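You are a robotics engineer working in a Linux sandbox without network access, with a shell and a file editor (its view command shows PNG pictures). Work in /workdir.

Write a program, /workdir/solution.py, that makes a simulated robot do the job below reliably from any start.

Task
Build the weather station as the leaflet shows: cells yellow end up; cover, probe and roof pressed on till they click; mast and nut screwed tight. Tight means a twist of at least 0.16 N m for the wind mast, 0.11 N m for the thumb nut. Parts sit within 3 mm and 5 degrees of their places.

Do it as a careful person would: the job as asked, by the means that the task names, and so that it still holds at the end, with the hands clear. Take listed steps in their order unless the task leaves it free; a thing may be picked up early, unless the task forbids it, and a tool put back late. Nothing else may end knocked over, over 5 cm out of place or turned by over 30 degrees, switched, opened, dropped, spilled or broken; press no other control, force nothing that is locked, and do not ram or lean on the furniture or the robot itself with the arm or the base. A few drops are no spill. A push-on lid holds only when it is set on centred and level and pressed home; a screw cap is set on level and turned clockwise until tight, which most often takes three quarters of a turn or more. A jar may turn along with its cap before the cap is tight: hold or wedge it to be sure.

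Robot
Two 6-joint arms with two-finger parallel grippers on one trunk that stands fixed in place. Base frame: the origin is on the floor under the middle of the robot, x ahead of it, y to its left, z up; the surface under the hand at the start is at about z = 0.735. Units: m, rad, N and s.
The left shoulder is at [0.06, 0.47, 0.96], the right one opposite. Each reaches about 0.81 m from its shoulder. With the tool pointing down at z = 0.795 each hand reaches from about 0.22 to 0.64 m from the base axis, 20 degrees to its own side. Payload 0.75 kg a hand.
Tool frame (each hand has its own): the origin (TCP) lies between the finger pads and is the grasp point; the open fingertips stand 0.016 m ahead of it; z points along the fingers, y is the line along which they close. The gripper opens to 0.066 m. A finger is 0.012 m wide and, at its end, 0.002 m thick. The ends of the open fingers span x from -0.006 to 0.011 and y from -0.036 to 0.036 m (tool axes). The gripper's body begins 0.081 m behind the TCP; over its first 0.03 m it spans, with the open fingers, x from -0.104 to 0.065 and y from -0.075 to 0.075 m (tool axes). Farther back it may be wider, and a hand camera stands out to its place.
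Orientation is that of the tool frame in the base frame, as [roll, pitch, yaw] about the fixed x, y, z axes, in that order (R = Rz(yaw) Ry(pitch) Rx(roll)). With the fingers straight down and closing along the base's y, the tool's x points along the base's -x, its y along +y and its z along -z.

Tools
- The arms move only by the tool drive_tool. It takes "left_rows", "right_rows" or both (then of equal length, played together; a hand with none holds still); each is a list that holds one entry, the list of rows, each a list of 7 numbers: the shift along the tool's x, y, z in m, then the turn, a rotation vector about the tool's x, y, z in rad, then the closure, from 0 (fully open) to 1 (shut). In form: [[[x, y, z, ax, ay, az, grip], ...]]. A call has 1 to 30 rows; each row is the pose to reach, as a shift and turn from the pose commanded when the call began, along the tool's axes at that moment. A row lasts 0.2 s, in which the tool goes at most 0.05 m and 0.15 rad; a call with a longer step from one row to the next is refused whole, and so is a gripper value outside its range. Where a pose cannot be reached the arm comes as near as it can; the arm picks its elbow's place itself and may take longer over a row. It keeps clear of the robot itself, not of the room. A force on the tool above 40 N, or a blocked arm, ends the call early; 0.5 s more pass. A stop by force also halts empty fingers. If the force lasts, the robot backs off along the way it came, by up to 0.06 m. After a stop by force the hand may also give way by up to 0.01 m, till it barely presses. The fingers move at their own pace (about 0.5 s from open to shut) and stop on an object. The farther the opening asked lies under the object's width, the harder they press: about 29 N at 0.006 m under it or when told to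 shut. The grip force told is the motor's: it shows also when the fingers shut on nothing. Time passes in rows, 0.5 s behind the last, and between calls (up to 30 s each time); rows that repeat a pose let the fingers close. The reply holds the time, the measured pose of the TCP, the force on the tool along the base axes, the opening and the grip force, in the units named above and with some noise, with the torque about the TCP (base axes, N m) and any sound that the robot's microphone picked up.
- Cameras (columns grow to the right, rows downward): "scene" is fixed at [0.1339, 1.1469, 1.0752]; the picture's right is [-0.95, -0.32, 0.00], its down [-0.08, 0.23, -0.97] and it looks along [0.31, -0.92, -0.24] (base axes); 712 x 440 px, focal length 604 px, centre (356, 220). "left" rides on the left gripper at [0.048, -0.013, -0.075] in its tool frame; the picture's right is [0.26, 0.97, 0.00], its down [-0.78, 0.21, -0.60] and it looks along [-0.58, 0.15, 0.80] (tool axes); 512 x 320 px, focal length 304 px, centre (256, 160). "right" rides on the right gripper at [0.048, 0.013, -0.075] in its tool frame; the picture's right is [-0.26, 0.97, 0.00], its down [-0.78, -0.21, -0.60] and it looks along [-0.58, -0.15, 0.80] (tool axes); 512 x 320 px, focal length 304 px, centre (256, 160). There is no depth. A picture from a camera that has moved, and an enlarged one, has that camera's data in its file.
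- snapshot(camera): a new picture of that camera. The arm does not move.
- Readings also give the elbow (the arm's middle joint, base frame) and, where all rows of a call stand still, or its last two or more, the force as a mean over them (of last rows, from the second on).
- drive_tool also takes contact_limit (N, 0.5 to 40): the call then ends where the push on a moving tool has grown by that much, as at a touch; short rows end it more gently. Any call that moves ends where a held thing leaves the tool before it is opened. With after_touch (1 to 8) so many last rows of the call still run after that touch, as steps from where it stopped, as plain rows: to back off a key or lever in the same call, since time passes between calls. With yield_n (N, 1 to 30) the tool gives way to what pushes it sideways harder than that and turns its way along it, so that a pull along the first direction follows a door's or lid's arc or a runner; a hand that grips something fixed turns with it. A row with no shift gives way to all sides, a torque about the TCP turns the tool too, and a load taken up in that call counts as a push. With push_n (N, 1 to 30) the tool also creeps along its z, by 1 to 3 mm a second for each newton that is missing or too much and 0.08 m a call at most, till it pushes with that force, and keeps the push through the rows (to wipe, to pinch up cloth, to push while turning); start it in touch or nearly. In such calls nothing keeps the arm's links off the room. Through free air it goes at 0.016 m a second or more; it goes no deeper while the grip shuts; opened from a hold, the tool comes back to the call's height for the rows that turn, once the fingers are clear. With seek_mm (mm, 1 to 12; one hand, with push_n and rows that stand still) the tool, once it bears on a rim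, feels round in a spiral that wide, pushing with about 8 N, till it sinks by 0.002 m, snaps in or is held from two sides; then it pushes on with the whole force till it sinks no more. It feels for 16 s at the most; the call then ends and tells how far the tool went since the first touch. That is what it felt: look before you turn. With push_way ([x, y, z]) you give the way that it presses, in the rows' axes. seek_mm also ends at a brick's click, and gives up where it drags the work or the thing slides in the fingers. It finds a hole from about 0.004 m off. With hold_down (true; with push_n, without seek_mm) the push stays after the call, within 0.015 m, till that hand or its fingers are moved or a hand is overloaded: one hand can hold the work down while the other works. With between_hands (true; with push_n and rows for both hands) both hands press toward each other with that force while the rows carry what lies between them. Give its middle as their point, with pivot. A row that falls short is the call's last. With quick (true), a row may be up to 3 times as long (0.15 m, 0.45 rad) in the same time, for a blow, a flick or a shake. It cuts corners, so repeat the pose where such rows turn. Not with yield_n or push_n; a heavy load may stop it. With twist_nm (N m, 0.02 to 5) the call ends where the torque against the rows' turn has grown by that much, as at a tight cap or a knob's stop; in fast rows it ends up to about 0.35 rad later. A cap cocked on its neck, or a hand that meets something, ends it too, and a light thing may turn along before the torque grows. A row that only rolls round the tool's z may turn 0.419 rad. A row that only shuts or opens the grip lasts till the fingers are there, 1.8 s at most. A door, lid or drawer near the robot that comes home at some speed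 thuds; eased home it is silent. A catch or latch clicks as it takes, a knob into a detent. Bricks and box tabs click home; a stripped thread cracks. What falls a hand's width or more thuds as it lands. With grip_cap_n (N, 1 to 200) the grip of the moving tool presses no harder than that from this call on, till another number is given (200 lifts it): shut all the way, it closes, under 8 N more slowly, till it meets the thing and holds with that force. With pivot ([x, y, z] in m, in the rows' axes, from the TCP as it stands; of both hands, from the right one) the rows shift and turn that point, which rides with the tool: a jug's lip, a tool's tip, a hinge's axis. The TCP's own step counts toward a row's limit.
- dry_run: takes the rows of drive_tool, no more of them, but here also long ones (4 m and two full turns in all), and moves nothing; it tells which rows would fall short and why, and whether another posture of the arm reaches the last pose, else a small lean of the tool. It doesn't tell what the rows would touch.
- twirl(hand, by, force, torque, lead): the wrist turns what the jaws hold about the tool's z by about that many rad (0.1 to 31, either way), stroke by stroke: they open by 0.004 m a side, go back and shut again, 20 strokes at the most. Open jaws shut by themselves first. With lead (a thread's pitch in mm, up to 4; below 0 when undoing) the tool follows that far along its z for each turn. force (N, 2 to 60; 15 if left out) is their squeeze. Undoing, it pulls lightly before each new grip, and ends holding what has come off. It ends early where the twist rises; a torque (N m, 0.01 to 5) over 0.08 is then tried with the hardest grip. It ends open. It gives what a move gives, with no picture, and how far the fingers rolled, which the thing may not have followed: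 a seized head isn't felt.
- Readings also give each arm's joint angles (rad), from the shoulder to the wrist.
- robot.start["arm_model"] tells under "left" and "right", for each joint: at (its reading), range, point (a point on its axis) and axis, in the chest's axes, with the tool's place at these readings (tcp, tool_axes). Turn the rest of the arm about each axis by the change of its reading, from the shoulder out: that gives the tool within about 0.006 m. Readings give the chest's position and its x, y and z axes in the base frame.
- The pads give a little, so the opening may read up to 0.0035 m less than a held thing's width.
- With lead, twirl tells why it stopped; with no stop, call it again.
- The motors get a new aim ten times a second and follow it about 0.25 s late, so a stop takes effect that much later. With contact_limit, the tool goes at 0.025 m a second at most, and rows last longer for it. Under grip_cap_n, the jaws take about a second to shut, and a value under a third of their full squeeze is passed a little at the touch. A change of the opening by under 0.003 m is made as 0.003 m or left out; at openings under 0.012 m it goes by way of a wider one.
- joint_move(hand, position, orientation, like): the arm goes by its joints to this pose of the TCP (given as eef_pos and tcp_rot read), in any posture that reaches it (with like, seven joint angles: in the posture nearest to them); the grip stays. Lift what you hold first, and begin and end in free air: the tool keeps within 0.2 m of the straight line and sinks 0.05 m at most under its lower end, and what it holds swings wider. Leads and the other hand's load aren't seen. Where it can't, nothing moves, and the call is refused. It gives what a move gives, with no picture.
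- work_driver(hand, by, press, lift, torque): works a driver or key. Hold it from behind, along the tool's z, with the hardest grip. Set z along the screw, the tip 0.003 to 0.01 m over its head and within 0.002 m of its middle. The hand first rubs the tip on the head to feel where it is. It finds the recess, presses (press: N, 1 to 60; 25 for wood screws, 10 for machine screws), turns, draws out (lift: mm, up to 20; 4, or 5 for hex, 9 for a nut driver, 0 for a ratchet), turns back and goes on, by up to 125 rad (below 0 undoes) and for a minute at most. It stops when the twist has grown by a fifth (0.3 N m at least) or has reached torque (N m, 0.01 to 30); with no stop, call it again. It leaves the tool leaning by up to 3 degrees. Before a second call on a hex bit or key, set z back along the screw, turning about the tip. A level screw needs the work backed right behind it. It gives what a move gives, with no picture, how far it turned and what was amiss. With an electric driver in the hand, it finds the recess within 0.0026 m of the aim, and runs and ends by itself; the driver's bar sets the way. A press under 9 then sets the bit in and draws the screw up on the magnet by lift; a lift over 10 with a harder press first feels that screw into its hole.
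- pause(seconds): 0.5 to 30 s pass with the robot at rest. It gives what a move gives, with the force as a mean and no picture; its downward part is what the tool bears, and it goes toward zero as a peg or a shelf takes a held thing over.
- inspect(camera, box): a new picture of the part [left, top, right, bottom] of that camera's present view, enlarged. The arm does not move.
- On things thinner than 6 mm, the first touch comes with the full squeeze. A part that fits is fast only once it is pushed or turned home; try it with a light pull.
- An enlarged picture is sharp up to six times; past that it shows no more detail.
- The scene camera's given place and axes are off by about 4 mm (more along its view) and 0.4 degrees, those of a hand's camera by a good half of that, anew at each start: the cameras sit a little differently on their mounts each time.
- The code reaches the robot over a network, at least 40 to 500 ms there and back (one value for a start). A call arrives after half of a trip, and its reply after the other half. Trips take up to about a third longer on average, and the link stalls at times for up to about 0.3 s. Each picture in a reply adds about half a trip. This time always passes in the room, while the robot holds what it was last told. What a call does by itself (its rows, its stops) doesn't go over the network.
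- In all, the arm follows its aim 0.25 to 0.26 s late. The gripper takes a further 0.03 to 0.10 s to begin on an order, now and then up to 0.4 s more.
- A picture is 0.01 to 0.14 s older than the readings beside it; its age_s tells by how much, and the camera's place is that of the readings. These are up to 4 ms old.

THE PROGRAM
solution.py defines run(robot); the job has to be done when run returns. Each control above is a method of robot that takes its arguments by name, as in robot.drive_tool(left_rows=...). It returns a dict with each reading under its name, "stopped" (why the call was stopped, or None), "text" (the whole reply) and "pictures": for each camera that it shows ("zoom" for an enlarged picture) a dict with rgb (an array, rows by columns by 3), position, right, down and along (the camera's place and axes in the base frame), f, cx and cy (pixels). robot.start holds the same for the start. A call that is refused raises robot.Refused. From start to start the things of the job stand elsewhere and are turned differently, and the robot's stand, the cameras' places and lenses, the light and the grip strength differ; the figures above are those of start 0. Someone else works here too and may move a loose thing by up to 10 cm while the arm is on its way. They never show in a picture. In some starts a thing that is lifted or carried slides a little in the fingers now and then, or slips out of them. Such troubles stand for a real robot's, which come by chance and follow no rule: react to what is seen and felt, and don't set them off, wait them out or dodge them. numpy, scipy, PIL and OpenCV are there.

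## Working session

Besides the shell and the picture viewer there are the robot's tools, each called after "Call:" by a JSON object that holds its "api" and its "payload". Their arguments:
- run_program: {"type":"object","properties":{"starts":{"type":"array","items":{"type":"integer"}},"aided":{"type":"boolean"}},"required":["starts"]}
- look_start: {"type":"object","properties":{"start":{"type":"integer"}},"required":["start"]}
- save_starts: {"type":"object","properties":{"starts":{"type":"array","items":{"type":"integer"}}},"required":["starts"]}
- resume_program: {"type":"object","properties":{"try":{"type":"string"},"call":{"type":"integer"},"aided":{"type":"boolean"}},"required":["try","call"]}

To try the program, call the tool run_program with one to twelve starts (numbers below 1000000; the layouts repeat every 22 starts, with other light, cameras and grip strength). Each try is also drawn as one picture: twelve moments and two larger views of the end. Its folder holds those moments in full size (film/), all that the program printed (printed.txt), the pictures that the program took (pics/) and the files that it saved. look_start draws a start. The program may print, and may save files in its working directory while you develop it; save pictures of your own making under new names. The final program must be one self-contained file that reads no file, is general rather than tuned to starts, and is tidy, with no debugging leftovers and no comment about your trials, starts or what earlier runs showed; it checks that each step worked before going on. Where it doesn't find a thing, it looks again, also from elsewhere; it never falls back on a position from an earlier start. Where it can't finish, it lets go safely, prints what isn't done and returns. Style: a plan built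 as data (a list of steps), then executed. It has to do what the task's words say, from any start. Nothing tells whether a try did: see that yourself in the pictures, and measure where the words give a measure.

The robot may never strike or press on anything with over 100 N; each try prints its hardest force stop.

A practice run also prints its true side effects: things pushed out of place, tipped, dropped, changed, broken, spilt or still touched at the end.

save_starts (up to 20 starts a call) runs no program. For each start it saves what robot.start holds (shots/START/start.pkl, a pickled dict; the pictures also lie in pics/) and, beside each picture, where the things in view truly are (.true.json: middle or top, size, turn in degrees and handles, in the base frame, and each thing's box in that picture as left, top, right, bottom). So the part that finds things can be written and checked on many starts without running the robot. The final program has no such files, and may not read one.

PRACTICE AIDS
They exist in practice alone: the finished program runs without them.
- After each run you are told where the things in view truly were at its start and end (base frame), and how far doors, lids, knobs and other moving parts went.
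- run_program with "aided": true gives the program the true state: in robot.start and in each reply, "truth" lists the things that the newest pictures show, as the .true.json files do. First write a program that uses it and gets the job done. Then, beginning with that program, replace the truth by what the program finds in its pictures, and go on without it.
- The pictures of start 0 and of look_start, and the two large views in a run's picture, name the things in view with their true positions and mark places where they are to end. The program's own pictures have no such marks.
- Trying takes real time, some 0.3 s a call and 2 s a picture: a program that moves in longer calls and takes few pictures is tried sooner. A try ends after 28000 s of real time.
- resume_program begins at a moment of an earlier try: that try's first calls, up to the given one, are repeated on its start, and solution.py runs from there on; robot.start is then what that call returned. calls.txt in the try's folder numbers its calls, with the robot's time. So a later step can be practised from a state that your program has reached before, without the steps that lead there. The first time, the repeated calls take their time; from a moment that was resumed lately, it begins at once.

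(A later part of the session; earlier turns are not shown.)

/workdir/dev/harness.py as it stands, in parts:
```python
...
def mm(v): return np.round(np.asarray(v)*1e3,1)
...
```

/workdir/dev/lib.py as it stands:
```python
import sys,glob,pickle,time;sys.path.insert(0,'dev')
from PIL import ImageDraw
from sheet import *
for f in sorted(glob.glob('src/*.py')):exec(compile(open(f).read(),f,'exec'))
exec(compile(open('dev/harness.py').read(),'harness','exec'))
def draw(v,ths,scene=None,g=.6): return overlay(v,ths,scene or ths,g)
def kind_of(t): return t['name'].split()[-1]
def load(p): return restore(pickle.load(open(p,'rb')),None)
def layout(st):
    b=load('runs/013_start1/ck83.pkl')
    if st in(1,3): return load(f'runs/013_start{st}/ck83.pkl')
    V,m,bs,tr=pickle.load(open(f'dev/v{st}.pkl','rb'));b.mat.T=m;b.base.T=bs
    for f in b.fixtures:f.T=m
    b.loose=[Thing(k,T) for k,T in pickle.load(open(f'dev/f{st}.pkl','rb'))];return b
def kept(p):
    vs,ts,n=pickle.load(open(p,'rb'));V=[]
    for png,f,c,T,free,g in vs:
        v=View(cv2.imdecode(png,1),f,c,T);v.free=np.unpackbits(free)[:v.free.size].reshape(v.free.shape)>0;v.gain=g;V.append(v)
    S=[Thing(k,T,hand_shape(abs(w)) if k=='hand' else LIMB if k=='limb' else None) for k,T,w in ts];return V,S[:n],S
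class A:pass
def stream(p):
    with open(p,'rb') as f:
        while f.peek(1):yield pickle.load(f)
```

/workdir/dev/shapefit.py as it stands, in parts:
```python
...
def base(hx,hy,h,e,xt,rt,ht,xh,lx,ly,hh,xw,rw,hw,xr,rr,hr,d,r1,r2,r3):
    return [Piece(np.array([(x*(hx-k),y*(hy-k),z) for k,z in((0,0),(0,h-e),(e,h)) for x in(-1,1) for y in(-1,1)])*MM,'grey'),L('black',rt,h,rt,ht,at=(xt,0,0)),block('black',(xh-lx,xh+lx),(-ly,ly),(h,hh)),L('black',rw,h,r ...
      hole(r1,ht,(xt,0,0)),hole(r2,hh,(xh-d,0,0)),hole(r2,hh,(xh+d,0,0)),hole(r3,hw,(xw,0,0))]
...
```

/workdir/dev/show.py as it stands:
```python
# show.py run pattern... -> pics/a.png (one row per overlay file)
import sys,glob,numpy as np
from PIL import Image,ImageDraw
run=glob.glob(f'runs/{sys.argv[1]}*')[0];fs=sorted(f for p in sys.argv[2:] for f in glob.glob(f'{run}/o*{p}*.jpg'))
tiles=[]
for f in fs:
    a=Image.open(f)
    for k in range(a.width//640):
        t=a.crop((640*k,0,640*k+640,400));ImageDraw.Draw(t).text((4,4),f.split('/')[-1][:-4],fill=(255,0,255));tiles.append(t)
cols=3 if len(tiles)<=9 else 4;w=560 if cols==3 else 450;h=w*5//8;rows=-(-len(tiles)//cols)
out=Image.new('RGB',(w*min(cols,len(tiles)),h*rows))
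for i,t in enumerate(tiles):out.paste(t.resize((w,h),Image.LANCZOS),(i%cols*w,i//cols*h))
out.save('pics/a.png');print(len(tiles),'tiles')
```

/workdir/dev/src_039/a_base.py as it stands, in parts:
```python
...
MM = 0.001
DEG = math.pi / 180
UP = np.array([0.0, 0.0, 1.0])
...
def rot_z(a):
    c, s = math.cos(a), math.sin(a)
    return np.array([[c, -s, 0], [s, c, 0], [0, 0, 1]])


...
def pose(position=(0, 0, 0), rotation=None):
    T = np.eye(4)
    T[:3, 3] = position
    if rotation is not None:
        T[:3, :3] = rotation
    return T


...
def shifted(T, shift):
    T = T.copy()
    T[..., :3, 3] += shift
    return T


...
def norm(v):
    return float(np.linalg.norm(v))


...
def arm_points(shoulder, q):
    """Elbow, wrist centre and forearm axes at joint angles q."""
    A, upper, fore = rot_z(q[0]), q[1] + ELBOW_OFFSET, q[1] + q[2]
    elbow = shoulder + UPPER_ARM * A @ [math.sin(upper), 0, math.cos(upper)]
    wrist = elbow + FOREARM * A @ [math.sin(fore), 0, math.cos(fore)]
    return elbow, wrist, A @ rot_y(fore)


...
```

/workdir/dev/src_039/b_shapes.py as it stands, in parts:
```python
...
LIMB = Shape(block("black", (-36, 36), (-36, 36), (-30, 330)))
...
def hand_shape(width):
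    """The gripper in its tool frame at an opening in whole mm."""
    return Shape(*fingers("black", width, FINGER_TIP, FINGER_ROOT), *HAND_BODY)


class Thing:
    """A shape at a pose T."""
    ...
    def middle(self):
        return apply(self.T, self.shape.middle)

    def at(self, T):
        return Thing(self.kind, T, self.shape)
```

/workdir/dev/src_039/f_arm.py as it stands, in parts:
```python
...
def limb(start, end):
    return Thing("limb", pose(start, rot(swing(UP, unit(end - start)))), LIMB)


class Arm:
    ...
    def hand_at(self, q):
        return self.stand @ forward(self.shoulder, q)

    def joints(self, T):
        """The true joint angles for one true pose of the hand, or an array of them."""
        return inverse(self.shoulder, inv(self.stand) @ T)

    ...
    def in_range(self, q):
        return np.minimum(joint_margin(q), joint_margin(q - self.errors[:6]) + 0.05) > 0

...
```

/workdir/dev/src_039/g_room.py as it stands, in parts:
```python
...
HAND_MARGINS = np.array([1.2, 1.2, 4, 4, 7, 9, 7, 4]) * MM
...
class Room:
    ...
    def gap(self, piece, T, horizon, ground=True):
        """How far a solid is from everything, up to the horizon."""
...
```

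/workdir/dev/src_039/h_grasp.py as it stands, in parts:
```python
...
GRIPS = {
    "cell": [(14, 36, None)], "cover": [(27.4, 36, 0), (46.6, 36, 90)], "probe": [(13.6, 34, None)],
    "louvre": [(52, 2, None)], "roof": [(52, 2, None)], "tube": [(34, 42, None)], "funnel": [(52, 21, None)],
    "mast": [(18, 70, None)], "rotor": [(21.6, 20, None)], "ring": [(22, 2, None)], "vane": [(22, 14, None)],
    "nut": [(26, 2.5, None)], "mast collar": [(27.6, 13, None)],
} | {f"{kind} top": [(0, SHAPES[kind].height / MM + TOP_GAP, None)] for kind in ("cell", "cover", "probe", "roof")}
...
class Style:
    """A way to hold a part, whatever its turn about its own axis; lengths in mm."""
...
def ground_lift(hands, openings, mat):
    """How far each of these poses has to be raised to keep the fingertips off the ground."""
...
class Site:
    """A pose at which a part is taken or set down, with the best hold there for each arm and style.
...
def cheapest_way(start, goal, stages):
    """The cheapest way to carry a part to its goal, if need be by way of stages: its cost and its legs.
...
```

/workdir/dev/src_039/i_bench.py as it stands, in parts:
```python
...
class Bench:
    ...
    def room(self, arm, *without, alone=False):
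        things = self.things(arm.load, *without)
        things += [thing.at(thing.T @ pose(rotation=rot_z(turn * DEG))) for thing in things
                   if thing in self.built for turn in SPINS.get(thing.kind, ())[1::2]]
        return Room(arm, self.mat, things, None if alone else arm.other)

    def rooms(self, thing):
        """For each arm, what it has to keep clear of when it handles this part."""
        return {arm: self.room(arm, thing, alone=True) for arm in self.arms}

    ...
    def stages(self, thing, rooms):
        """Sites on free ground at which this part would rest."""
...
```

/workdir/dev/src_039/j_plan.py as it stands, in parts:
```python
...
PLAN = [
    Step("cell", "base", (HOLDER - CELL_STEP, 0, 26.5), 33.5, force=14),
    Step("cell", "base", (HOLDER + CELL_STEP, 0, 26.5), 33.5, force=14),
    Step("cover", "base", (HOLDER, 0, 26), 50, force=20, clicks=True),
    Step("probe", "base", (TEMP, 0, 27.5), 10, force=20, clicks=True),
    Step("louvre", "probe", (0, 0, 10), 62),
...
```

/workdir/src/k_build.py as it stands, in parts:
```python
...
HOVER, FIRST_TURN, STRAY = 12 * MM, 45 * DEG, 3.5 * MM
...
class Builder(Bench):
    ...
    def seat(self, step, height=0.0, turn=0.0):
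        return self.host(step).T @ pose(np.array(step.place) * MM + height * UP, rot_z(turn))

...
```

```bash
cd /workdir; awk '/#### step 11/{p=1} /#### step 12/{p=0} p' runs/039_start27/log.txt | grep -vE "swoop|  low|sight" | cut -c1-190 | head -60; echo; awk '/#### step 11/{p=1} p' runs/039_start24/log.txt | grep -vE "swoop|  low|sight" | cut -c1-190 | head -20
```

```text
#### step 11 mast
examine mast (0.8951612903225806, 111) 0.70 [ 0.1 -0.1 -0.4]mm [-0.   0.1 -4.7]deg [ 542.5 -276.9  834.9] 0.07
hold right 20.00 Style(tilt=0.3490658503988659, roll=0, span=18, low=70, azimuth=None, along=None, endwise=False) 0.14 direct
pre (1.0, 48) 1.00 [-0.2 -0.6  0.3]mm [-0.  0.  0.]deg
shut 16.80 18 [ 0.7 -1.1  0.7]mm [-0.   0.1 -0.3]deg
  track (0.5698324022346368, 204) base [-1.2  1.3  0.6]mm [ 0.1 -0.1 -0.3]deg host [-1.2  1.3  0.6]mm [ 0.1 -0.1 -0.3]deg
measure (0.8760330578512396, 106) 0.71 (0.5139664804469274, 184) [117, 108.81, 106.95] in hand [-0.5  0.8 -1.1]mm [ 0.1 -0.1  0.5]deg open False
aligned True [-0.5 -0.3 12.3]
lowered True False [-1.5  0.7  5.2]
  track (0.4355140186915888, 233) base [-2.7  0.8  1. ]mm [ 0.1  0.  -1.2]deg host [-2.7  0.8  1. ]mm [ 0.1  0.  -1.2]deg
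check mast 0.59 [0.59 0.56 0.4 ] [1.2 3.2 0.6] 1.03
wind mast right 20.00 63.00 -63.00 [0. 0. 0.]
pre (0.6875, 33) 0.69 [ 0.6 -0.9 -0.1]mm [-0. -0. -0.]deg
  idle [ 2.2  0.1 -0.6] 0.06 [-1.4  2.4 -1.5]
  idle [0.1 5.8 0.2] 0.06 [-3.4  5.5 -0.9]
  idle [ 0.9  3.4 -0.1] 0.09 [-4.3  8.6  0.3]
width 0.00
TROUBLE mast the fingers did not get the mast
  track (0.36594202898550726, 202) base [ 2.4 -0.3  0.6]mm [ 0.3  0.1 -0.2]deg host [ 2.4 -0.3  0.6]mm [ 0.3  0.1 -0.2]deg
check mast 0.75 [0.75 0.68 0.46] [0.3 0.3 2.9] 0.71
wind mast right 20.00 60.00 -60.00 [0.  0.  2.9]
pre (0.9591836734693877, 47) 0.96 [0.8 0.6 0.8]mm [-0.4 -0.3 -0. ]deg
  idle [-1.1 -2.3  0.1] 0.09 [1.7 0.7 0.5]
  idle [ 0.4 -1.6 -1. ] 0.05 [-0.2  0.9 -0.1]
  idle [ 0.8 -1.7  1.1] 0.07 [-0.5  0.7 -1.1]
  STROKE 1  a=-120 0.05 miss [-0.3 -0.1 -0.6] end [ 0.1  0.1 -0.4] 16.80 at [-1.1  3.5  3.2]
  STROKE 2  a=-120 -0.01 miss [ 0.2 -0.8 -0.4] end [-0.3  0.5 -0.3] 16.80 at [-0.9  3.5  3.1]
  STROKE 3  a=-120 0.02 miss [ 0.3 -1.6  1.2] end [ 0.3  0.2 -0.6] 16.80 at [-1.1  3.6  2.9]
  STROKE 4  a=-120 0.02 miss [-1.6 -0.7 -0.7] end [ 0.8 -0.1 -0.6] 16.80 at [-1.4  3.7  2.8]
  STROKE 5  a=-120 0.06 miss [0.1 1.  0.4] end [-0.7  1.2 -0.6] 16.80 at [-0.5  3.6  2.6]
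  STROKE 6  a=-120 0.07 miss [ 0.2 -1.3  0.9] end [ 0.   0.3 -0.5] 16.60 at [-1.1  3.7  2.5]
  STROKE 7  a=-120 0.00 miss [-0.8 -0.5  0.9] end [-0.3  0.5 -0.4] 16.80 at [-1.   4.   2.3]
  STROKE 8  a=-120 0.03 miss [-0.1 -0.3  0.7] end [-0.4  0.8 -0.1] 16.60 at [-0.8  3.8  2.2]
  STROKE 9  a=-120 -0.01 miss [-0.5 -0.2 -0.5] end [-0.1  0.6 -0.4] 16.60 at [-1.2  4.1  2.2]
  STROKE 10  a=-120 0.00 miss [-0.5 -1.7 -0.5] end [ 0.3  0.2 -0.5] 16.60 at [-1.3  3.9  2. ]
  STROKE 11  a=-120 0.04 miss [-0.5 -1.8  0.2] end [ 1.2 -0.5 -0.5] 16.60 at [-2.   4.   1.9]
  STROKE 12 FIRM a=-119 0.16 miss [-0.2  0.8 -0.2] end [-0.3  0.9 -0.5] 16.80 at [-0.8  4.   1.9]
  STROKE 13 FIRM a=-120 0.15 miss [ 0.  -0.8  0.3] end [ 0.2  0.1 -1. ] 16.80 at [-1.3  4.1  1.8]
  track (0.3732142857142857, 209) base [ 0.5 -0.3  0.1]mm [-0.1  0.  -0.2]deg host [ 0.5 -0.3  0.1]mm [-0.1  0.  -0.2]deg
check mast 0.76 [0.76 0.52 0.26] [ 1.1 -1.6 -0.7] 0.83
wind mast collar right 66.00 12.00 -15.00 [0. 0. 0.]
pre (0.45098039215686275, 23) 0.23 [-0.1 -0.4  0.1]mm [ 0.  0. -0.]deg
  idle [-2.4 -2.6  4.1] 0.32 [-0.9  0.8 -0.8]
  idle [ 1.4 -2.5  1.1] 0.29 [1.7 0.7 0.6]
  idle [ 1.  -0.2  0.7] 0.30 [-0.2 -0.3  0.8]
  STROKE 1 FIRM a=-27 0.25 miss [ 0.4 -0.6  0. ] end [ 1.3 -0.4 -0.3] 26.50 at [-2.8  3.  -3. ]
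  STROKE 2 FIRM a=-27 0.23 miss [-1.4  1.1  0.6] end [ 0.9 -0.4 -0.5] 26.50 at [-2.7  3.7 -3.1]
  track (0.41929499072356213, 226) base [ 0.1 -0.  -0. ]mm [-0.1  0.1 -0. ]deg host [ 0.1 -0.  -0. ]mm [-0.1  0.1 -0. ]deg
check mast 0.76 [0.76 0.51 0.26] [-0.   2.6 -2.2] 0.91
== checkpoint 1278 done mast real=4875 cpu=212 sim=3009

#### step 11 mast
examine mast (0.889763779527559, 113) 0.76 [0.4 0.2 0.6]mm [0.1 0.  0.2]deg [ 537.2 -116.8  835.7] 0.27
hold right 28.00 Style(tilt=0.4886921905584123, roll=0, span=18, low=-6, azimuth=None, along=60, endwise=False) 1.20 [0.41 0.   0.75]
pre (0.9615384615384616, 25) 0.96 [0.4 0.1 0.3]mm [ 0.1 -0.1  0. ]deg
shut 16.60 18 [-0.  -0.7  0.1]mm [-0.2 -0.1 -0. ]deg
down [ 1.2 -1.4  2.2]mm [-0.3  0.3  0.3]deg
examine mast (0.8384615384615385, 109) 0.59 [-0.1  0.4  3.9]mm [ 0.4 -3.3  0.6]deg [329.3   1.1 750.1] 97.61
hold left 0.00 Style(tilt=0.0, roll=0, span=18, low=-6, azimuth=None, along=60, endwise=False) 0.15 [0.44 0.34 0.76]
pre (0.9142857142857143, 32) 0.91 [-0.2  0.1 -0.2]mm [ 0.  0. -0.]deg
shut 16.60 18 [0.4 0.1 1.2]mm [-0.  -0.2  0.1]deg
  [670] {} stopped in row 7 (left hand): the held thing left the tool; the commanded pose is now the measured one stopped in row 7 (left hand): the held thing left the tool; the commanded po
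TROUBLE mast the left arm was stopped: stopped in row 7 (left hand): the held thing left the tool; the commanded pose is now the measured one
base [0.18, 0.67]
stock 4 {'mast': 1} []
== checkpoint 844 stock real=3687 cpu=149 sim=2225
TROUBLE mast the mast is nowhere to be seen
base [0.14, 0.58]
stock 4 {'mast': 1} []
== checkpoint 1014 stock real=4076 cpu=172 sim=2565
TROUBLE mast the mast is nowhere to be seen
```

```bash
cd /workdir; awk '/#### step 11/{p=1} /#### step 12/{p=0} p' runs/039_start27/log.txt | grep -E "sight" | cut -c1-190 | head -5; echo; cat runs/039_start*/log.txt | grep sight | sed 's/[(),]/ /g' | awk '{printf "%.1f\n",$4}' | sort | uniq -c; python3 dev/show.py 039_start24 'mast'; ls runs/039_start24/o*mast*.jpg; grep -E "^hold" runs/039_start*/log.txt | grep -v direct | cut -c6-200 | sed 's/Style(tilt=[^,]*,//' | head -60
```

```text
  sight (0.7619047619047619, 48) 0.76 [ 0.2 -1.  -0.2]
  sight (0.6290322580645161, 39) 0.63 [-0.3 -5.7 -0.2]
  sight (0.7868852459016393, 48) 0.79 [ 0.2 -3.  -0.1]
  sight (0.7307692307692307, 38) 0.73 [-0.2 -0.7  0.1]
  sight (0.9344262295081968, 57) 0.93 [ 2.6  0.1 -0.2]

     19 0.4
     85 0.5
     45 0.6
     10 0.7
     33 0.8
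    134 0.9
     78 1.0
6 tiles
runs/039_start24/o0636_look_mast.jpg
runs/039_start24/o0640_pre_mast.jpg
runs/039_start24/o0662_look_mast.jpg
runs/039_start24/o0666_pre_mast.jpg
039_start22/log.txt:hold right 51.00  roll=0, span=22, low=14, azimuth=None, along=None, endwise=False) 4.95 [0.3  0.08 0.74]
039_start23/log.txt:hold left -14.00  roll=0, span=46.6, low=0, azimuth=90, along=27.5, endwise=False) 0.27 [0.33 0.29 0.75]
039_start23/log.txt:hold right 28.00  roll=0, span=22, low=2, azimuth=None, along=None, endwise=False) 0.55 [0.36 0.   0.74]
039_start24/log.txt:hold left -7.00  roll=0, span=46.6, low=0, azimuth=90, along=27.5, endwise=False) 0.14 [0.5  0.52 0.76]
039_start24/log.txt:hold right 28.00  roll=0, span=18, low=-6, azimuth=None, along=60, endwise=False) 1.20 [0.41 0.   0.75]
039_start24/log.txt:hold left 0.00  roll=0, span=18, low=-6, azimuth=None, along=60, endwise=False) 0.15 [0.44 0.34 0.76]
039_start28/log.txt:hold left 14.00  roll=0, span=55, low=3, azimuth=90, along=27.5, endwise=True) 1.35 [0.49 0.43 0.76]
039_start32/log.txt:hold left -7.00  roll=0, span=46.6, low=0, azimuth=90, along=27.5, endwise=False) 0.56 [0.48 0.4  0.76]
039_start33/log.txt:hold left 35.00  roll=0, span=55, low=3, azimuth=90, along=27.5, endwise=True) 2.45 [0.38 0.53 0.75]
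```

View /workdir/pics/a.png

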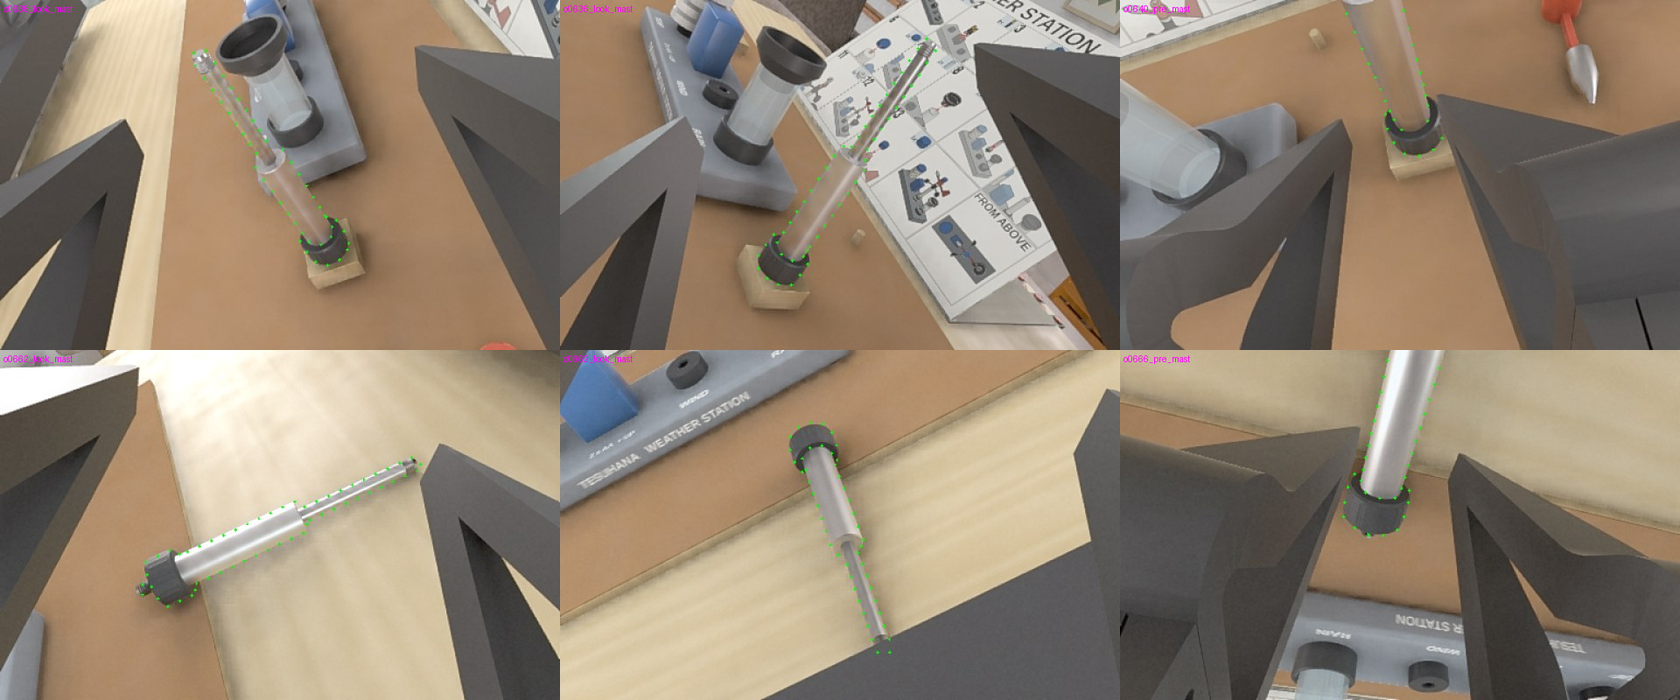

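```bash
cd /workdir; export OMP_NUM_THREADS=1 OPENBLAS_NUM_THREADS=1; cat src/g_room.py; ls shots | tr '\n' ' '; cat > dev/plan2.py <<'EOF'
exec(open('dev/lib.py').read())
import copy,re
def first(run):
    return load(min(glob.glob(f'runs/{run}/ck*.pkl'),key=lambda f:int(re.findall(r'ck(\d+)',f)[0])))
def pick_cost(b,th): s=Site(th,b.rooms(th));return cheapest_way(s,s,[])[0]/2
if sys.argv[0].endswith('plan2.py'):
  for run in sys.argv[2:]:
    b=first(run);out=[];t0=time.time();now={id(t):pick_cost(b,t) for t in b.loose}
    for step in PLAN:
        S=b.seat(step);c=[t for t in b.loose if t.kind==step.part]
        if not c: out.append(step.part+' MISSING');b.built.append(Thing(step.part,S));continue
        th=max(c,key=lambda t:norm(t.middle-S[:3,3]));rooms=b.rooms(th)
        start=Site(th,rooms);goal=Site(th.at(S),rooms,step.travel*MM+HOVER,float(sys.argv[1])*DEG*bool(step.twists),True)
        p=cheapest_way(start,start,[])[0]/2;g=cheapest_way(goal,goal,[])[0]/2;d=cheapest_way(start,goal,[])[0]
        if d>3: out.append(f'{step.part}{np.round(th.middle[:2],2)} now {now[id(th)]:.1f} then {p:.1f} goal {g:.1f} direct {d:.1f} via {cheapest_way(start,goal,b.stages(th,rooms))[0]:.1f}')
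        th.T=S;b.loose.remove(th);b.built.append(th)
    print(run,f'{time.time()-t0:.0f}s',np.round(b.base.T[:2,3],2),'\n    '+'\n    '.join(out),flush=True)
EOF
(python3 dev/plan2.py 20 039_start2{2,3,4,5,6,7} > /tmp/p1.txt &  python3 dev/plan2.py 20 039_start{28,29,30,31,32,33} 029_start{13,14,16,18} > /tmp/p2.txt; wait); cat /tmp/p1.txt /tmp/p2.txt
```

```text
# ------------------------------------------------------------- keeping clear

# How far the fingertips, finger roots and parts of the gripper's body keep off things.
HAND_MARGINS = np.array([1.2, 1.2, 4, 4, 7, 9, 7, 4]) * MM
TRAVEL_MARGIN, ARM_MARGIN, CUBE = 16 * MM, 22 * MM, 30 * MM
TRUNK = Shape(block("black", (0, 220), (-700, 700), (735, 850)),
              *[lathe("black", (140, 850), (140, 930), at=(60, y, 0), sides=12) for y in (470, -470)])


class Room:
    """What one arm has to keep clear of: points on things, and the ground under them."""

    def __init__(self, arm, mat, things, other=None):
        self.arm, self.mat = arm, mat
        x, y = mat.shape.points[:, :2].max(0)
        corners = np.array([(x, y, 0), (-x, y, 0), (-x, -y, 0), (x, -y, 0), (x, y, 0)])
        rim = np.vstack([np.linspace(a, b, 200) for a, b in zip(corners, corners[1:])])
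        clouds = [(apply(mat.T, rim), 0), (TRUNK.skin, 0)] + [(apply(t.T, t.shape.skin), 0) for t in things]
        clouds += [(apply(t.T, t.shape.skin[::4]), ARM_MARGIN) for t in (other.body() if other else ())]
        self.points = np.vstack([points for points, _ in clouds])
        self.padding = np.concatenate([np.full(len(points), padding) for points, padding in clouds])
        cubes = np.floor(self.points / CUBE).astype(int)
        _, first, number = np.unique(cubes @ [1, 1000, 1000000], return_index=True, return_inverse=True)
        self.centres = (cubes[first] + 0.5) * CUBE
        self.members = np.split(np.argsort(number), np.cumsum(np.bincount(number))[:-1])
        self.reaches = np.array([0.87 * CUBE + self.padding[m].max() for m in self.members])

    def gap(self, piece, T, horizon, ground=True):
        """How far a solid is from everything, up to the horizon."""
        normals = T[:3, :3] @ piece.planes[:, :3].T
        offsets = piece.planes[:, 3] - T[:3, 3] @ normals
        gap = min(horizon, heights_over_ground(apply(T, piece.points), self.mat).min()) if ground else horizon
        near = np.flatnonzero(np.linalg.norm(self.centres - apply(T, piece.middle), axis=1)
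                              < piece.radius + self.reaches + gap)
        near = near[(self.centres[near] @ normals + offsets).max(1) < self.reaches[near] + gap]
        if len(near):
            index = np.concatenate([self.members[k] for k in near])
            gap = min(gap, ((self.points[index] @ normals + offsets).max(1) - self.padding[index]).min())
        return gap

    def spare(self, q, width, enough, load=None, grip=None, low=False):
        """The room that hand, forearm and load have beyond their margins, up to `enough`.

        With `low`, the fingertips may come down to the ground.
        """
        T, (elbow, wrist, _) = self.arm.hand_at(q), arm_points(self.arm.shoulder, q)
        solids = [(piece, T, margin) for piece, margin in zip(hand_shape(round(width / MM)).solids, HAND_MARGINS)]
        solids.append((LIMB.solids[0], limb(elbow, wrist).T, 10 * MM))
        solids += [(piece, T @ grip, 0.0) for piece in (load.shape.solids if load else ())]
        for k, (piece, place, margin) in enumerate(solids):
            enough = min(enough, self.gap(piece, place, enough + margin + 1e-9, k > 1 or not low) - margin)
            if enough < 0:
                break
        return enough

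    def route(self, goal, chance):
        """Joint waypoints from where the arm is to the goal, or None."""
        arm, start = self.arm, self.arm.q
        spare = lambda q: self.spare(q, arm.width, TRAVEL_MARGIN, arm.load, arm.grip)
        ends = [(arm.hand_at(q)[:3, 3], min(spare(q), TRAVEL_MARGIN) - 3 * MM) for q in (start, goal)]

        def clear(q):
            need = min(room + 0.12 * norm(arm.hand_at(q)[:3, 3] - end) for end, room in ends)
            return spare(q) >= min(need, TRAVEL_MARGIN - 1e-6)

        def joined(a, b):
            count = 2 + int(np.abs(b - a) @ [0.7, 0.7, 0.5, 0.15, 0.2, 0.1] / 0.02)
            shares = np.linspace(0, 1, count + 1)[1:-1]
            return all(clear(a + share * (b - a)) for share in sorted(shares, key=lambda s: (s * 4.1) % 1))

        def raised(q):
            T = arm.hand_at(q)
            lifts = [UP * up - T[:3, 2] * back for up, back in ((0.04, 0), (0.03, 0.04), (0.09, 0.03), (0.15, 0.06))]
            return [arm.joints(shifted(T, lift)) for lift in lifts]

        def random_vias():
            for _ in range(60):
                q = start + chance.uniform(0, 1) * (goal - start) + chance.normal(0, 0.25, 6)
                T = arm.hand_at(q)
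                T[2, 3] = chance.uniform(0.92, 1.15)
                yield arm.joints(T)

        if joined(start, goal):
            return [goal]
        trees = [[start]], [[goal]]
        for via in itertools.chain(raised(start), raised(goal), random_vias()):
            if not (arm.in_range(via) and clear(via)):
                continue
            links = [next((path + [via] for path in tree[:12] if joined(path[-1], via)), None) for tree in trees]
            if all(links):
                return links[0][1:] + links[1][-2::-1]
            for tree, link in zip(trees, links):
                tree += [link] if link else []
        return None
0 1 10 11 12 13 14 15 16 17 18 19 2 3 4 5 6 7 8 9 039_start22 49s [0.54 0.15] 
    cover[0.55 0.62] now 0.5 then 0.5 goal 0.2 direct 3.1 via 3.1
    rotor[ 0.7  -0.27] now 0.6 then 0.6 goal 0.3 direct 3.9 via 3.9
    ring[ 0.54 -0.29] now 1.2 then 1.2 goal 1.0 direct 4.6 via 4.6
    vane[ 0.64 -0.02] now inf then 6.3 goal 0.3 direct inf via 10.8
039_start23 40s [0.54 0.1 ] 
    cover[0.65 0.49] now 0.3 then 0.3 goal 0.3 direct inf via 5.3
    louvre[0.64 0.2 ] now 0.7 then 2.5 goal 0.7 direct 3.7 via 3.7
    mast[ 0.54 -0.13] now 0.2 then 0.2 goal 0.3 direct 3.1 via 3.1
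    ring[ 0.57 -0.08] now inf then 0.6 goal 1.2 direct 7.1 via 5.6
039_start24 41s [0.54 0.11] 
    cover[0.58 0.32] now 0.1 then 0.1 goal 0.3 direct inf via 4.6
    mast[ 0.54 -0.12] now 0.2 then 0.2 goal 0.2 direct 3.8 via 3.8
    nut[ 0.51 -0.28] now 0.0 then 0.0 goal 0.8 direct 3.1 via 3.1
039_start25 38s [0.54 0.05] 
    cover[0.69 0.42] now 0.6 then 0.6 goal 0.4 direct inf via 5.3
039_start26 36s [0.54 0.05] 
    vane[0.64 0.07] now 3.9 then inf goal 0.7 direct inf via inf
039_start27 29s [ 0.54 -0.05] 
    cell[0.61 0.32] now 0.1 then 0.1 goal 2.7 direct 3.4 via 3.4
    cell[0.52 0.3 ] now 0.0 then 0.0 goal 2.6 direct 3.8 via 3.8
    vane[ 0.64 -0.07] now 1.7 then inf goal 0.4 direct inf via inf
039_start28 34s [0.54 0.05] 
    cover[0.67 0.44] now 1.3 then 1.3 goal 0.5 direct inf via 7.1
039_start29 36s [0.53 0.06] 
    
039_start30 36s [0.54 0.05] 
    cover[0.59 0.51] now 0.1 then 0.1 goal 0.4 direct 3.5 via 3.5
    vane[0.64 0.04] now inf then inf goal 0.7 direct inf via inf
039_start31 39s [0.54 0.1 ] 
    cover[0.68 0.52] now 0.4 then 0.4 goal 0.3 direct inf via 6.5
    louvre[0.63 0.07] now inf then inf goal 0.7 direct inf via inf
    mast[ 0.55 -0.12] now 0.2 then 0.2 goal 0.3 direct 3.8 via 3.8
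    nut[ 0.47 -0.21] now 0.0 then 0.0 goal 0.8 direct 3.2 via 3.2
039_start32 44s [0.54 0.05] 
    cover[0.45 0.52] now 0.9 then 0.9 goal 0.4 direct inf via 5.8
    louvre[0.64 0.14] now 2.1 then inf goal 0.8 direct inf via inf
039_start33 22s [0.59 0.05] 
    cell[0.63 0.33] now 0.2 then 0.2 goal 2.8 direct 3.3 via 3.3
    cover[0.73 0.42] now 2.3 then 2.3 goal 0.7 direct inf via 8.5
    mast[ 0.59 -0.17] now 0.2 then 0.2 goal 0.8 direct 3.4 via 3.4
    ring[ 0.58 -0.24] now 0.3 then 0.2 goal 1.6 direct 3.1 via 3.1
029_start13 41s [0.54 0.1 ] 
    cover[0.54 0.35] now 0.0 then 0.0 goal 0.3 direct 3.8 via 3.8
    louvre[0.64 0.19] now 0.8 then 2.9 goal 0.7 direct 3.8 via 3.8
    mast[ 0.55 -0.12] now 0.2 then 0.2 goal 0.3 direct 3.6 via 3.6
    ring[ 0.6  -0.15] now 2.0 then 0.6 goal 1.2 direct 3.6 via 3.6
    vane[ 0.65 -0.07] now inf then 2.1 goal 0.4 direct 5.3 via 5.3
    nut[ 0.51 -0.23] now 0.1 then 0.1 goal 0.8 direct 3.4 via 3.4
029_start14 31s [ 0.54 -0.05] 
    cell[0.36 0.19] now 0.1 then 0.1 goal 2.8 direct 4.7 via 4.7
    cell[0.57 0.26] now 0.1 then 0.1 goal 2.6 direct 3.8 via 3.8
    cover[0.71 0.26] now 2.3 then 2.3 goal 1.0 direct inf via 8.5
029_start16 26s [0.59 0.  ] 
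    cell[0.53 0.36] now 0.0 then 0.0 goal 2.9 direct 3.2 via 3.2
    cell[0.52 0.26] now 0.0 then 0.0 goal 3.1 direct 3.8 via 3.8
    cover[0.73 0.46] now 1.7 then 1.7 goal 1.2 direct inf via 7.0
029_start18 44s [0.54 0.05] 
    cell[0.65 0.51] now 0.9 then 0.9 goal 2.2 direct 4.9 via 4.9
    cover[0.55 0.28] now 0.1 then 0.1 goal 0.4 direct inf via 4.6
```

```bash
cd /workdir; export OMP_NUM_THREADS=1 OPENBLAS_NUM_THREADS=1; sed -n 125,178p src/a_base.py; python3 - <<'EOF'
import pickle
s=pickle.load(open('shots/9/start.pkl','rb'));print(s['arm_model']['left']['range'])
EOF
cat > dev/why2.py <<'EOF'
exec(open('dev/plan2.py').read())
names='tipA tipB rootA rootB rail wrist motor camera limb'.split()
def gaps(room,q,width):
    T,(elbow,wrist,_)=room.arm.hand_at(q),arm_points(room.arm.shoulder,q)
    sol=[(p,T,m) for p,m in zip(hand_shape(round(width/MM)).solids,HAND_MARGINS)]+[(LIMB.solids[0],limb(elbow,wrist).T,10*MM)]
    return np.array([room.gap(p,P,.03,k>1)-m for k,(p,P,m) in enumerate(sol)])
if sys.argv[0].endswith('why2.py'):
 for run,kind,xy in (('039_start31','louvre',(.626,.068)),('039_start30','vane',(.634,.037)),('039_start26','vane',(.64,.07))):
    b=first(run);th=min((t for t in b.loose if t.kind==kind),key=lambda t:norm(t.middle[:2]-xy));rooms=b.rooms(th);span,low,_=GRIPS[kind][0];res=[]
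    for arm in b.arms:
      for tilt in range(10,75,3):
        for roll in (0,15,-15,30,-30,180,165,-165):
          st=Style(tilt*DEG,roll*DEG,span,low,None)
          H=np.array([pose(th.T[:3,3],rot_z(a*DEG))@st.grip for a in range(-120,121,3)]);H=shifted(H,ground_lift(H,np.full(len(H),st.opening),b.mat)[:,None]*UP);Q=arm.joints(H)
          for a,q,ok,h in zip(range(-120,121,3),Q,arm.in_range(Q),H):
            if ok and abs(h[2,1])<.3:
                g=gaps(rooms[arm],q,st.opening);res.append((g.min(),arm.name,tilt,roll,a,names[g.argmin()],q[2],q[4],g))
    print(run,kind,len(res))
    for r in sorted(res,key=lambda r:-r[0])[:5]+sorted([r for r in res if r[3] in(0,180)],key=lambda r:-r[0])[:4]: print(f'  {r[0]*1e3:.1f}',*r[1:6],f'q3={r[6]:.2f} q5={r[7]:.2f}',mm(r[8]))
EOF
python3 dev/why2.py
```

```text
    return rot_z(azimuth) @ rot_y(math.pi - tilt) @ rot_z(roll)


def skew(v):
    S = np.zeros(v.shape[:-1] + (3, 3))
    S[..., 0, 1], S[..., 0, 2], S[..., 1, 2] = -v[..., 2], v[..., 1], -v[..., 0]
    return S - np.swapaxes(S, -1, -2)


# ---------------------------------------------------------------- kinematics

PEDESTAL, UPPER_ARM, FOREARM, WRIST, ELBOW_OFFSET = 0.127, 0.30594, 0.3, 0.1997, 0.1974
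# The part of each joint's range that is used; it keeps off the singular postures.
JOINT_LOW = np.array([-2.4, -1.2, 0.30, -2.3, 0.20, -2.95])
JOINT_HIGH = np.array([2.4, 1.19, 2.7, 2.3, 2.12, 2.95])
FULL_OPENING = 0.066


def arm_points(shoulder, q):
    """Elbow, wrist centre and forearm axes at joint angles q."""
    A, upper, fore = rot_z(q[0]), q[1] + ELBOW_OFFSET, q[1] + q[2]
    elbow = shoulder + UPPER_ARM * A @ [math.sin(upper), 0, math.cos(upper)]
    wrist = elbow + FOREARM * A @ [math.sin(fore), 0, math.cos(fore)]
    return elbow, wrist, A @ rot_y(fore)


def forward(shoulder, q):
    _, wrist, R = arm_points(shoulder, q)
    R = R @ rot_z(q[3]) @ rot_y(q[4]) @ rot_z(q[5])
    return pose(wrist + WRIST * R[:, 2], R)


def inverse(shoulder, T):
    """Elbow-up joint angles for one pose or an array of them; beyond its reach the arm comes out straight."""
    x, y, z = np.moveaxis(T[..., :3, 3] - WRIST * T[..., :3, 2] - shoulder, -1, 0)
    out, base = np.hypot(x, y), np.arctan2(y, x)
    span = np.hypot(out, z)
    upper = np.arctan2(out, z) - np.arccos(np.minimum((UPPER_ARM ** 2 + span ** 2 - FOREARM ** 2) / (2 * UPPER_ARM * span), 1))
    fore = np.arctan2(out - UPPER_ARM * np.sin(upper), z - UPPER_ARM * np.cos(upper))
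    (cb, cf), (sb, sf), (ex, ey, ez) = np.cos([base, fore]), np.sin([base, fore]), np.moveaxis(T[..., :3, :3], (-2, -1), (0, 1))
    ahead = cb * ex + sb * ey
    u, v, w = cf * ahead[2] - sf * ez[2], cb * ey[2] - sb * ex[2], sf * ahead + cf * ez
    return np.stack([base, upper - ELBOW_OFFSET, fore - upper + ELBOW_OFFSET,
                     np.arctan2(v, u), np.arctan2(np.hypot(u, v), w[2]), np.arctan2(w[1], -w[0])], -1)


def joint_margin(q):
    return np.minimum(q - JOINT_LOW, JOINT_HIGH - q).min(-1)


def camera_pose(picture):
    axes = np.array([picture["right"], picture["down"], picture["along"]], float).T
    u, _, vt = np.linalg.svd(axes)
    return pose(picture["position"], u @ vt)
[[-3.05433, 3.05433], [-1.81514, 1.22173], [0.0, 0.0], [0.03491, 3.10669], [-3.05433, 3.05433], [-1.8326, 2.19911], [-3.05433, 3.05433]]
039_start31 louvre 1191
  2.4 left 34 -30 -21 rail q3=0.66 q5=0.74 [ 7.1 25.3  5.5 26.   2.4 10.4 23.   5.8 20. ]
  2.1 left 34 -30 -24 camera q3=0.68 q5=0.72 [ 8.8 24.9  5.8 26.   7.   9.8 23.   2.1 20. ]
  0.7 left 34 165 -18 motor q3=0.69 q5=0.73 [13.4  8.5 13.8  6.5 10.   7.3  0.7 26.  20. ]
  -0.4 left 37 -15 -15 camera q3=0.70 q5=0.70 [10.9 17.9  6.5 14.3  7.   6.4 23.  -0.4 20. ]
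  -1.0 left 37 165 -15 motor q3=0.75 q5=0.67 [12.6  4.2 12.8  1.6  1.8  3.1 -1.  26.  20. ]
  -6.0 left 37 180 -12 motor q3=0.72 q5=0.71 [ 0.8 10.2  3.4  8.   8.3  4.9 -6.  26.  20. ]
  -6.3 left 43 0 -63 tipB q3=0.76 q5=0.66 [26.6 -6.3 26.   0.2 -2.2  0.4 23.  -4.3 20. ]
  -7.1 left 46 0 -66 camera q3=0.78 q5=0.67 [27.4 -6.9 26.  -5.6 -7.  -2.7 23.  -7.1 20. ]
  -7.1 left 46 0 -63 tipB q3=0.83 q5=0.61 [26.9 -7.1 26.  -3.1 -6.8 -3.3 23.  -6.8 20. ]
039_start30 vane 556
  -6.4 left 49 0 -57 rootB q3=0.76 q5=0.50 [28.8  6.6 25.8 -6.4 -1.8  0.8 23.  -4.  20. ]
  -8.1 left 46 15 -48 camera q3=0.78 q5=0.44 [28.8  2.9 26.  -6.  -5.   0.  23.  -8.1 20. ]
  -8.7 left 52 0 -57 rootB q3=0.82 q5=0.45 [28.8  4.9 23.2 -8.7 -4.8 -3.3 23.  -6.7 20. ]
  -9.0 left 46 15 -51 rootB q3=0.76 q5=0.48 [28.8  3.7 26.  -9.  -6.4  0.4 23.  -3.3 20. ]
  -9.0 left 49 15 -48 camera q3=0.85 q5=0.35 [28.8  1.9 26.  -8.9 -8.7 -3.4 23.  -9.  20. ]
  -6.4 left 49 0 -57 rootB q3=0.76 q5=0.50 [28.8  6.6 25.8 -6.4 -1.8  0.8 23.  -4.  20. ]
  -8.7 left 52 0 -57 rootB q3=0.82 q5=0.45 [28.8  4.9 23.2 -8.7 -4.8 -3.3 23.  -6.7 20. ]
  -9.6 left 52 0 -54 camera q3=0.86 q5=0.39 [27.9  5.9 21.4 -7.1 -4.8 -3.2 23.  -9.6 20. ]
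  -9.6 left 49 0 -54 camera q3=0.80 q5=0.45 [28.8  6.8 22.6 -4.  -1.9  0.7 23.  -9.6 20. ]
039_start26 vane 1085
  6.2 left 43 -15 -60 rootB q3=0.70 q5=0.67 [28.5 13.  26.   6.2 12.6 18.  23.   6.2 20. ]
  5.2 left 43 -15 -57 camera q3=0.75 q5=0.62 [28.3 13.2 26.   5.9 12.6 16.3 23.   5.2 20. ]
  3.4 left 46 -15 -63 camera q3=0.73 q5=0.67 [28.8 12.4 26.   5.  10.3 21.  23.   3.4 20. ]
  2.9 left 37 0 -45 camera q3=0.68 q5=0.66 [28.8 12.8 26.   3.1  9.3 16.3 23.   2.9 20. ]
  2.6 left 37 0 -48 rootB q3=0.66 q5=0.69 [28.8 12.1 26.   2.6  9.6 15.9 23.   7.6 20. ]
  2.9 left 37 0 -45 camera q3=0.68 q5=0.66 [28.8 12.8 26.   3.1  9.3 16.3 23.   2.9 20. ]
  2.6 left 37 0 -48 rootB q3=0.66 q5=0.69 [28.8 12.1 26.   2.6  9.6 15.9 23.   7.6 20. ]
  1.8 left 43 0 -60 rootB q3=0.71 q5=0.67 [28.8 12.1 26.   1.8  4.1 21.  23.   5.  20. ]
  1.6 left 40 0 -51 rootB q3=0.74 q5=0.62 [28.8 11.4 26.   1.6  6.9 14.3 23.   9.  20. ]
```

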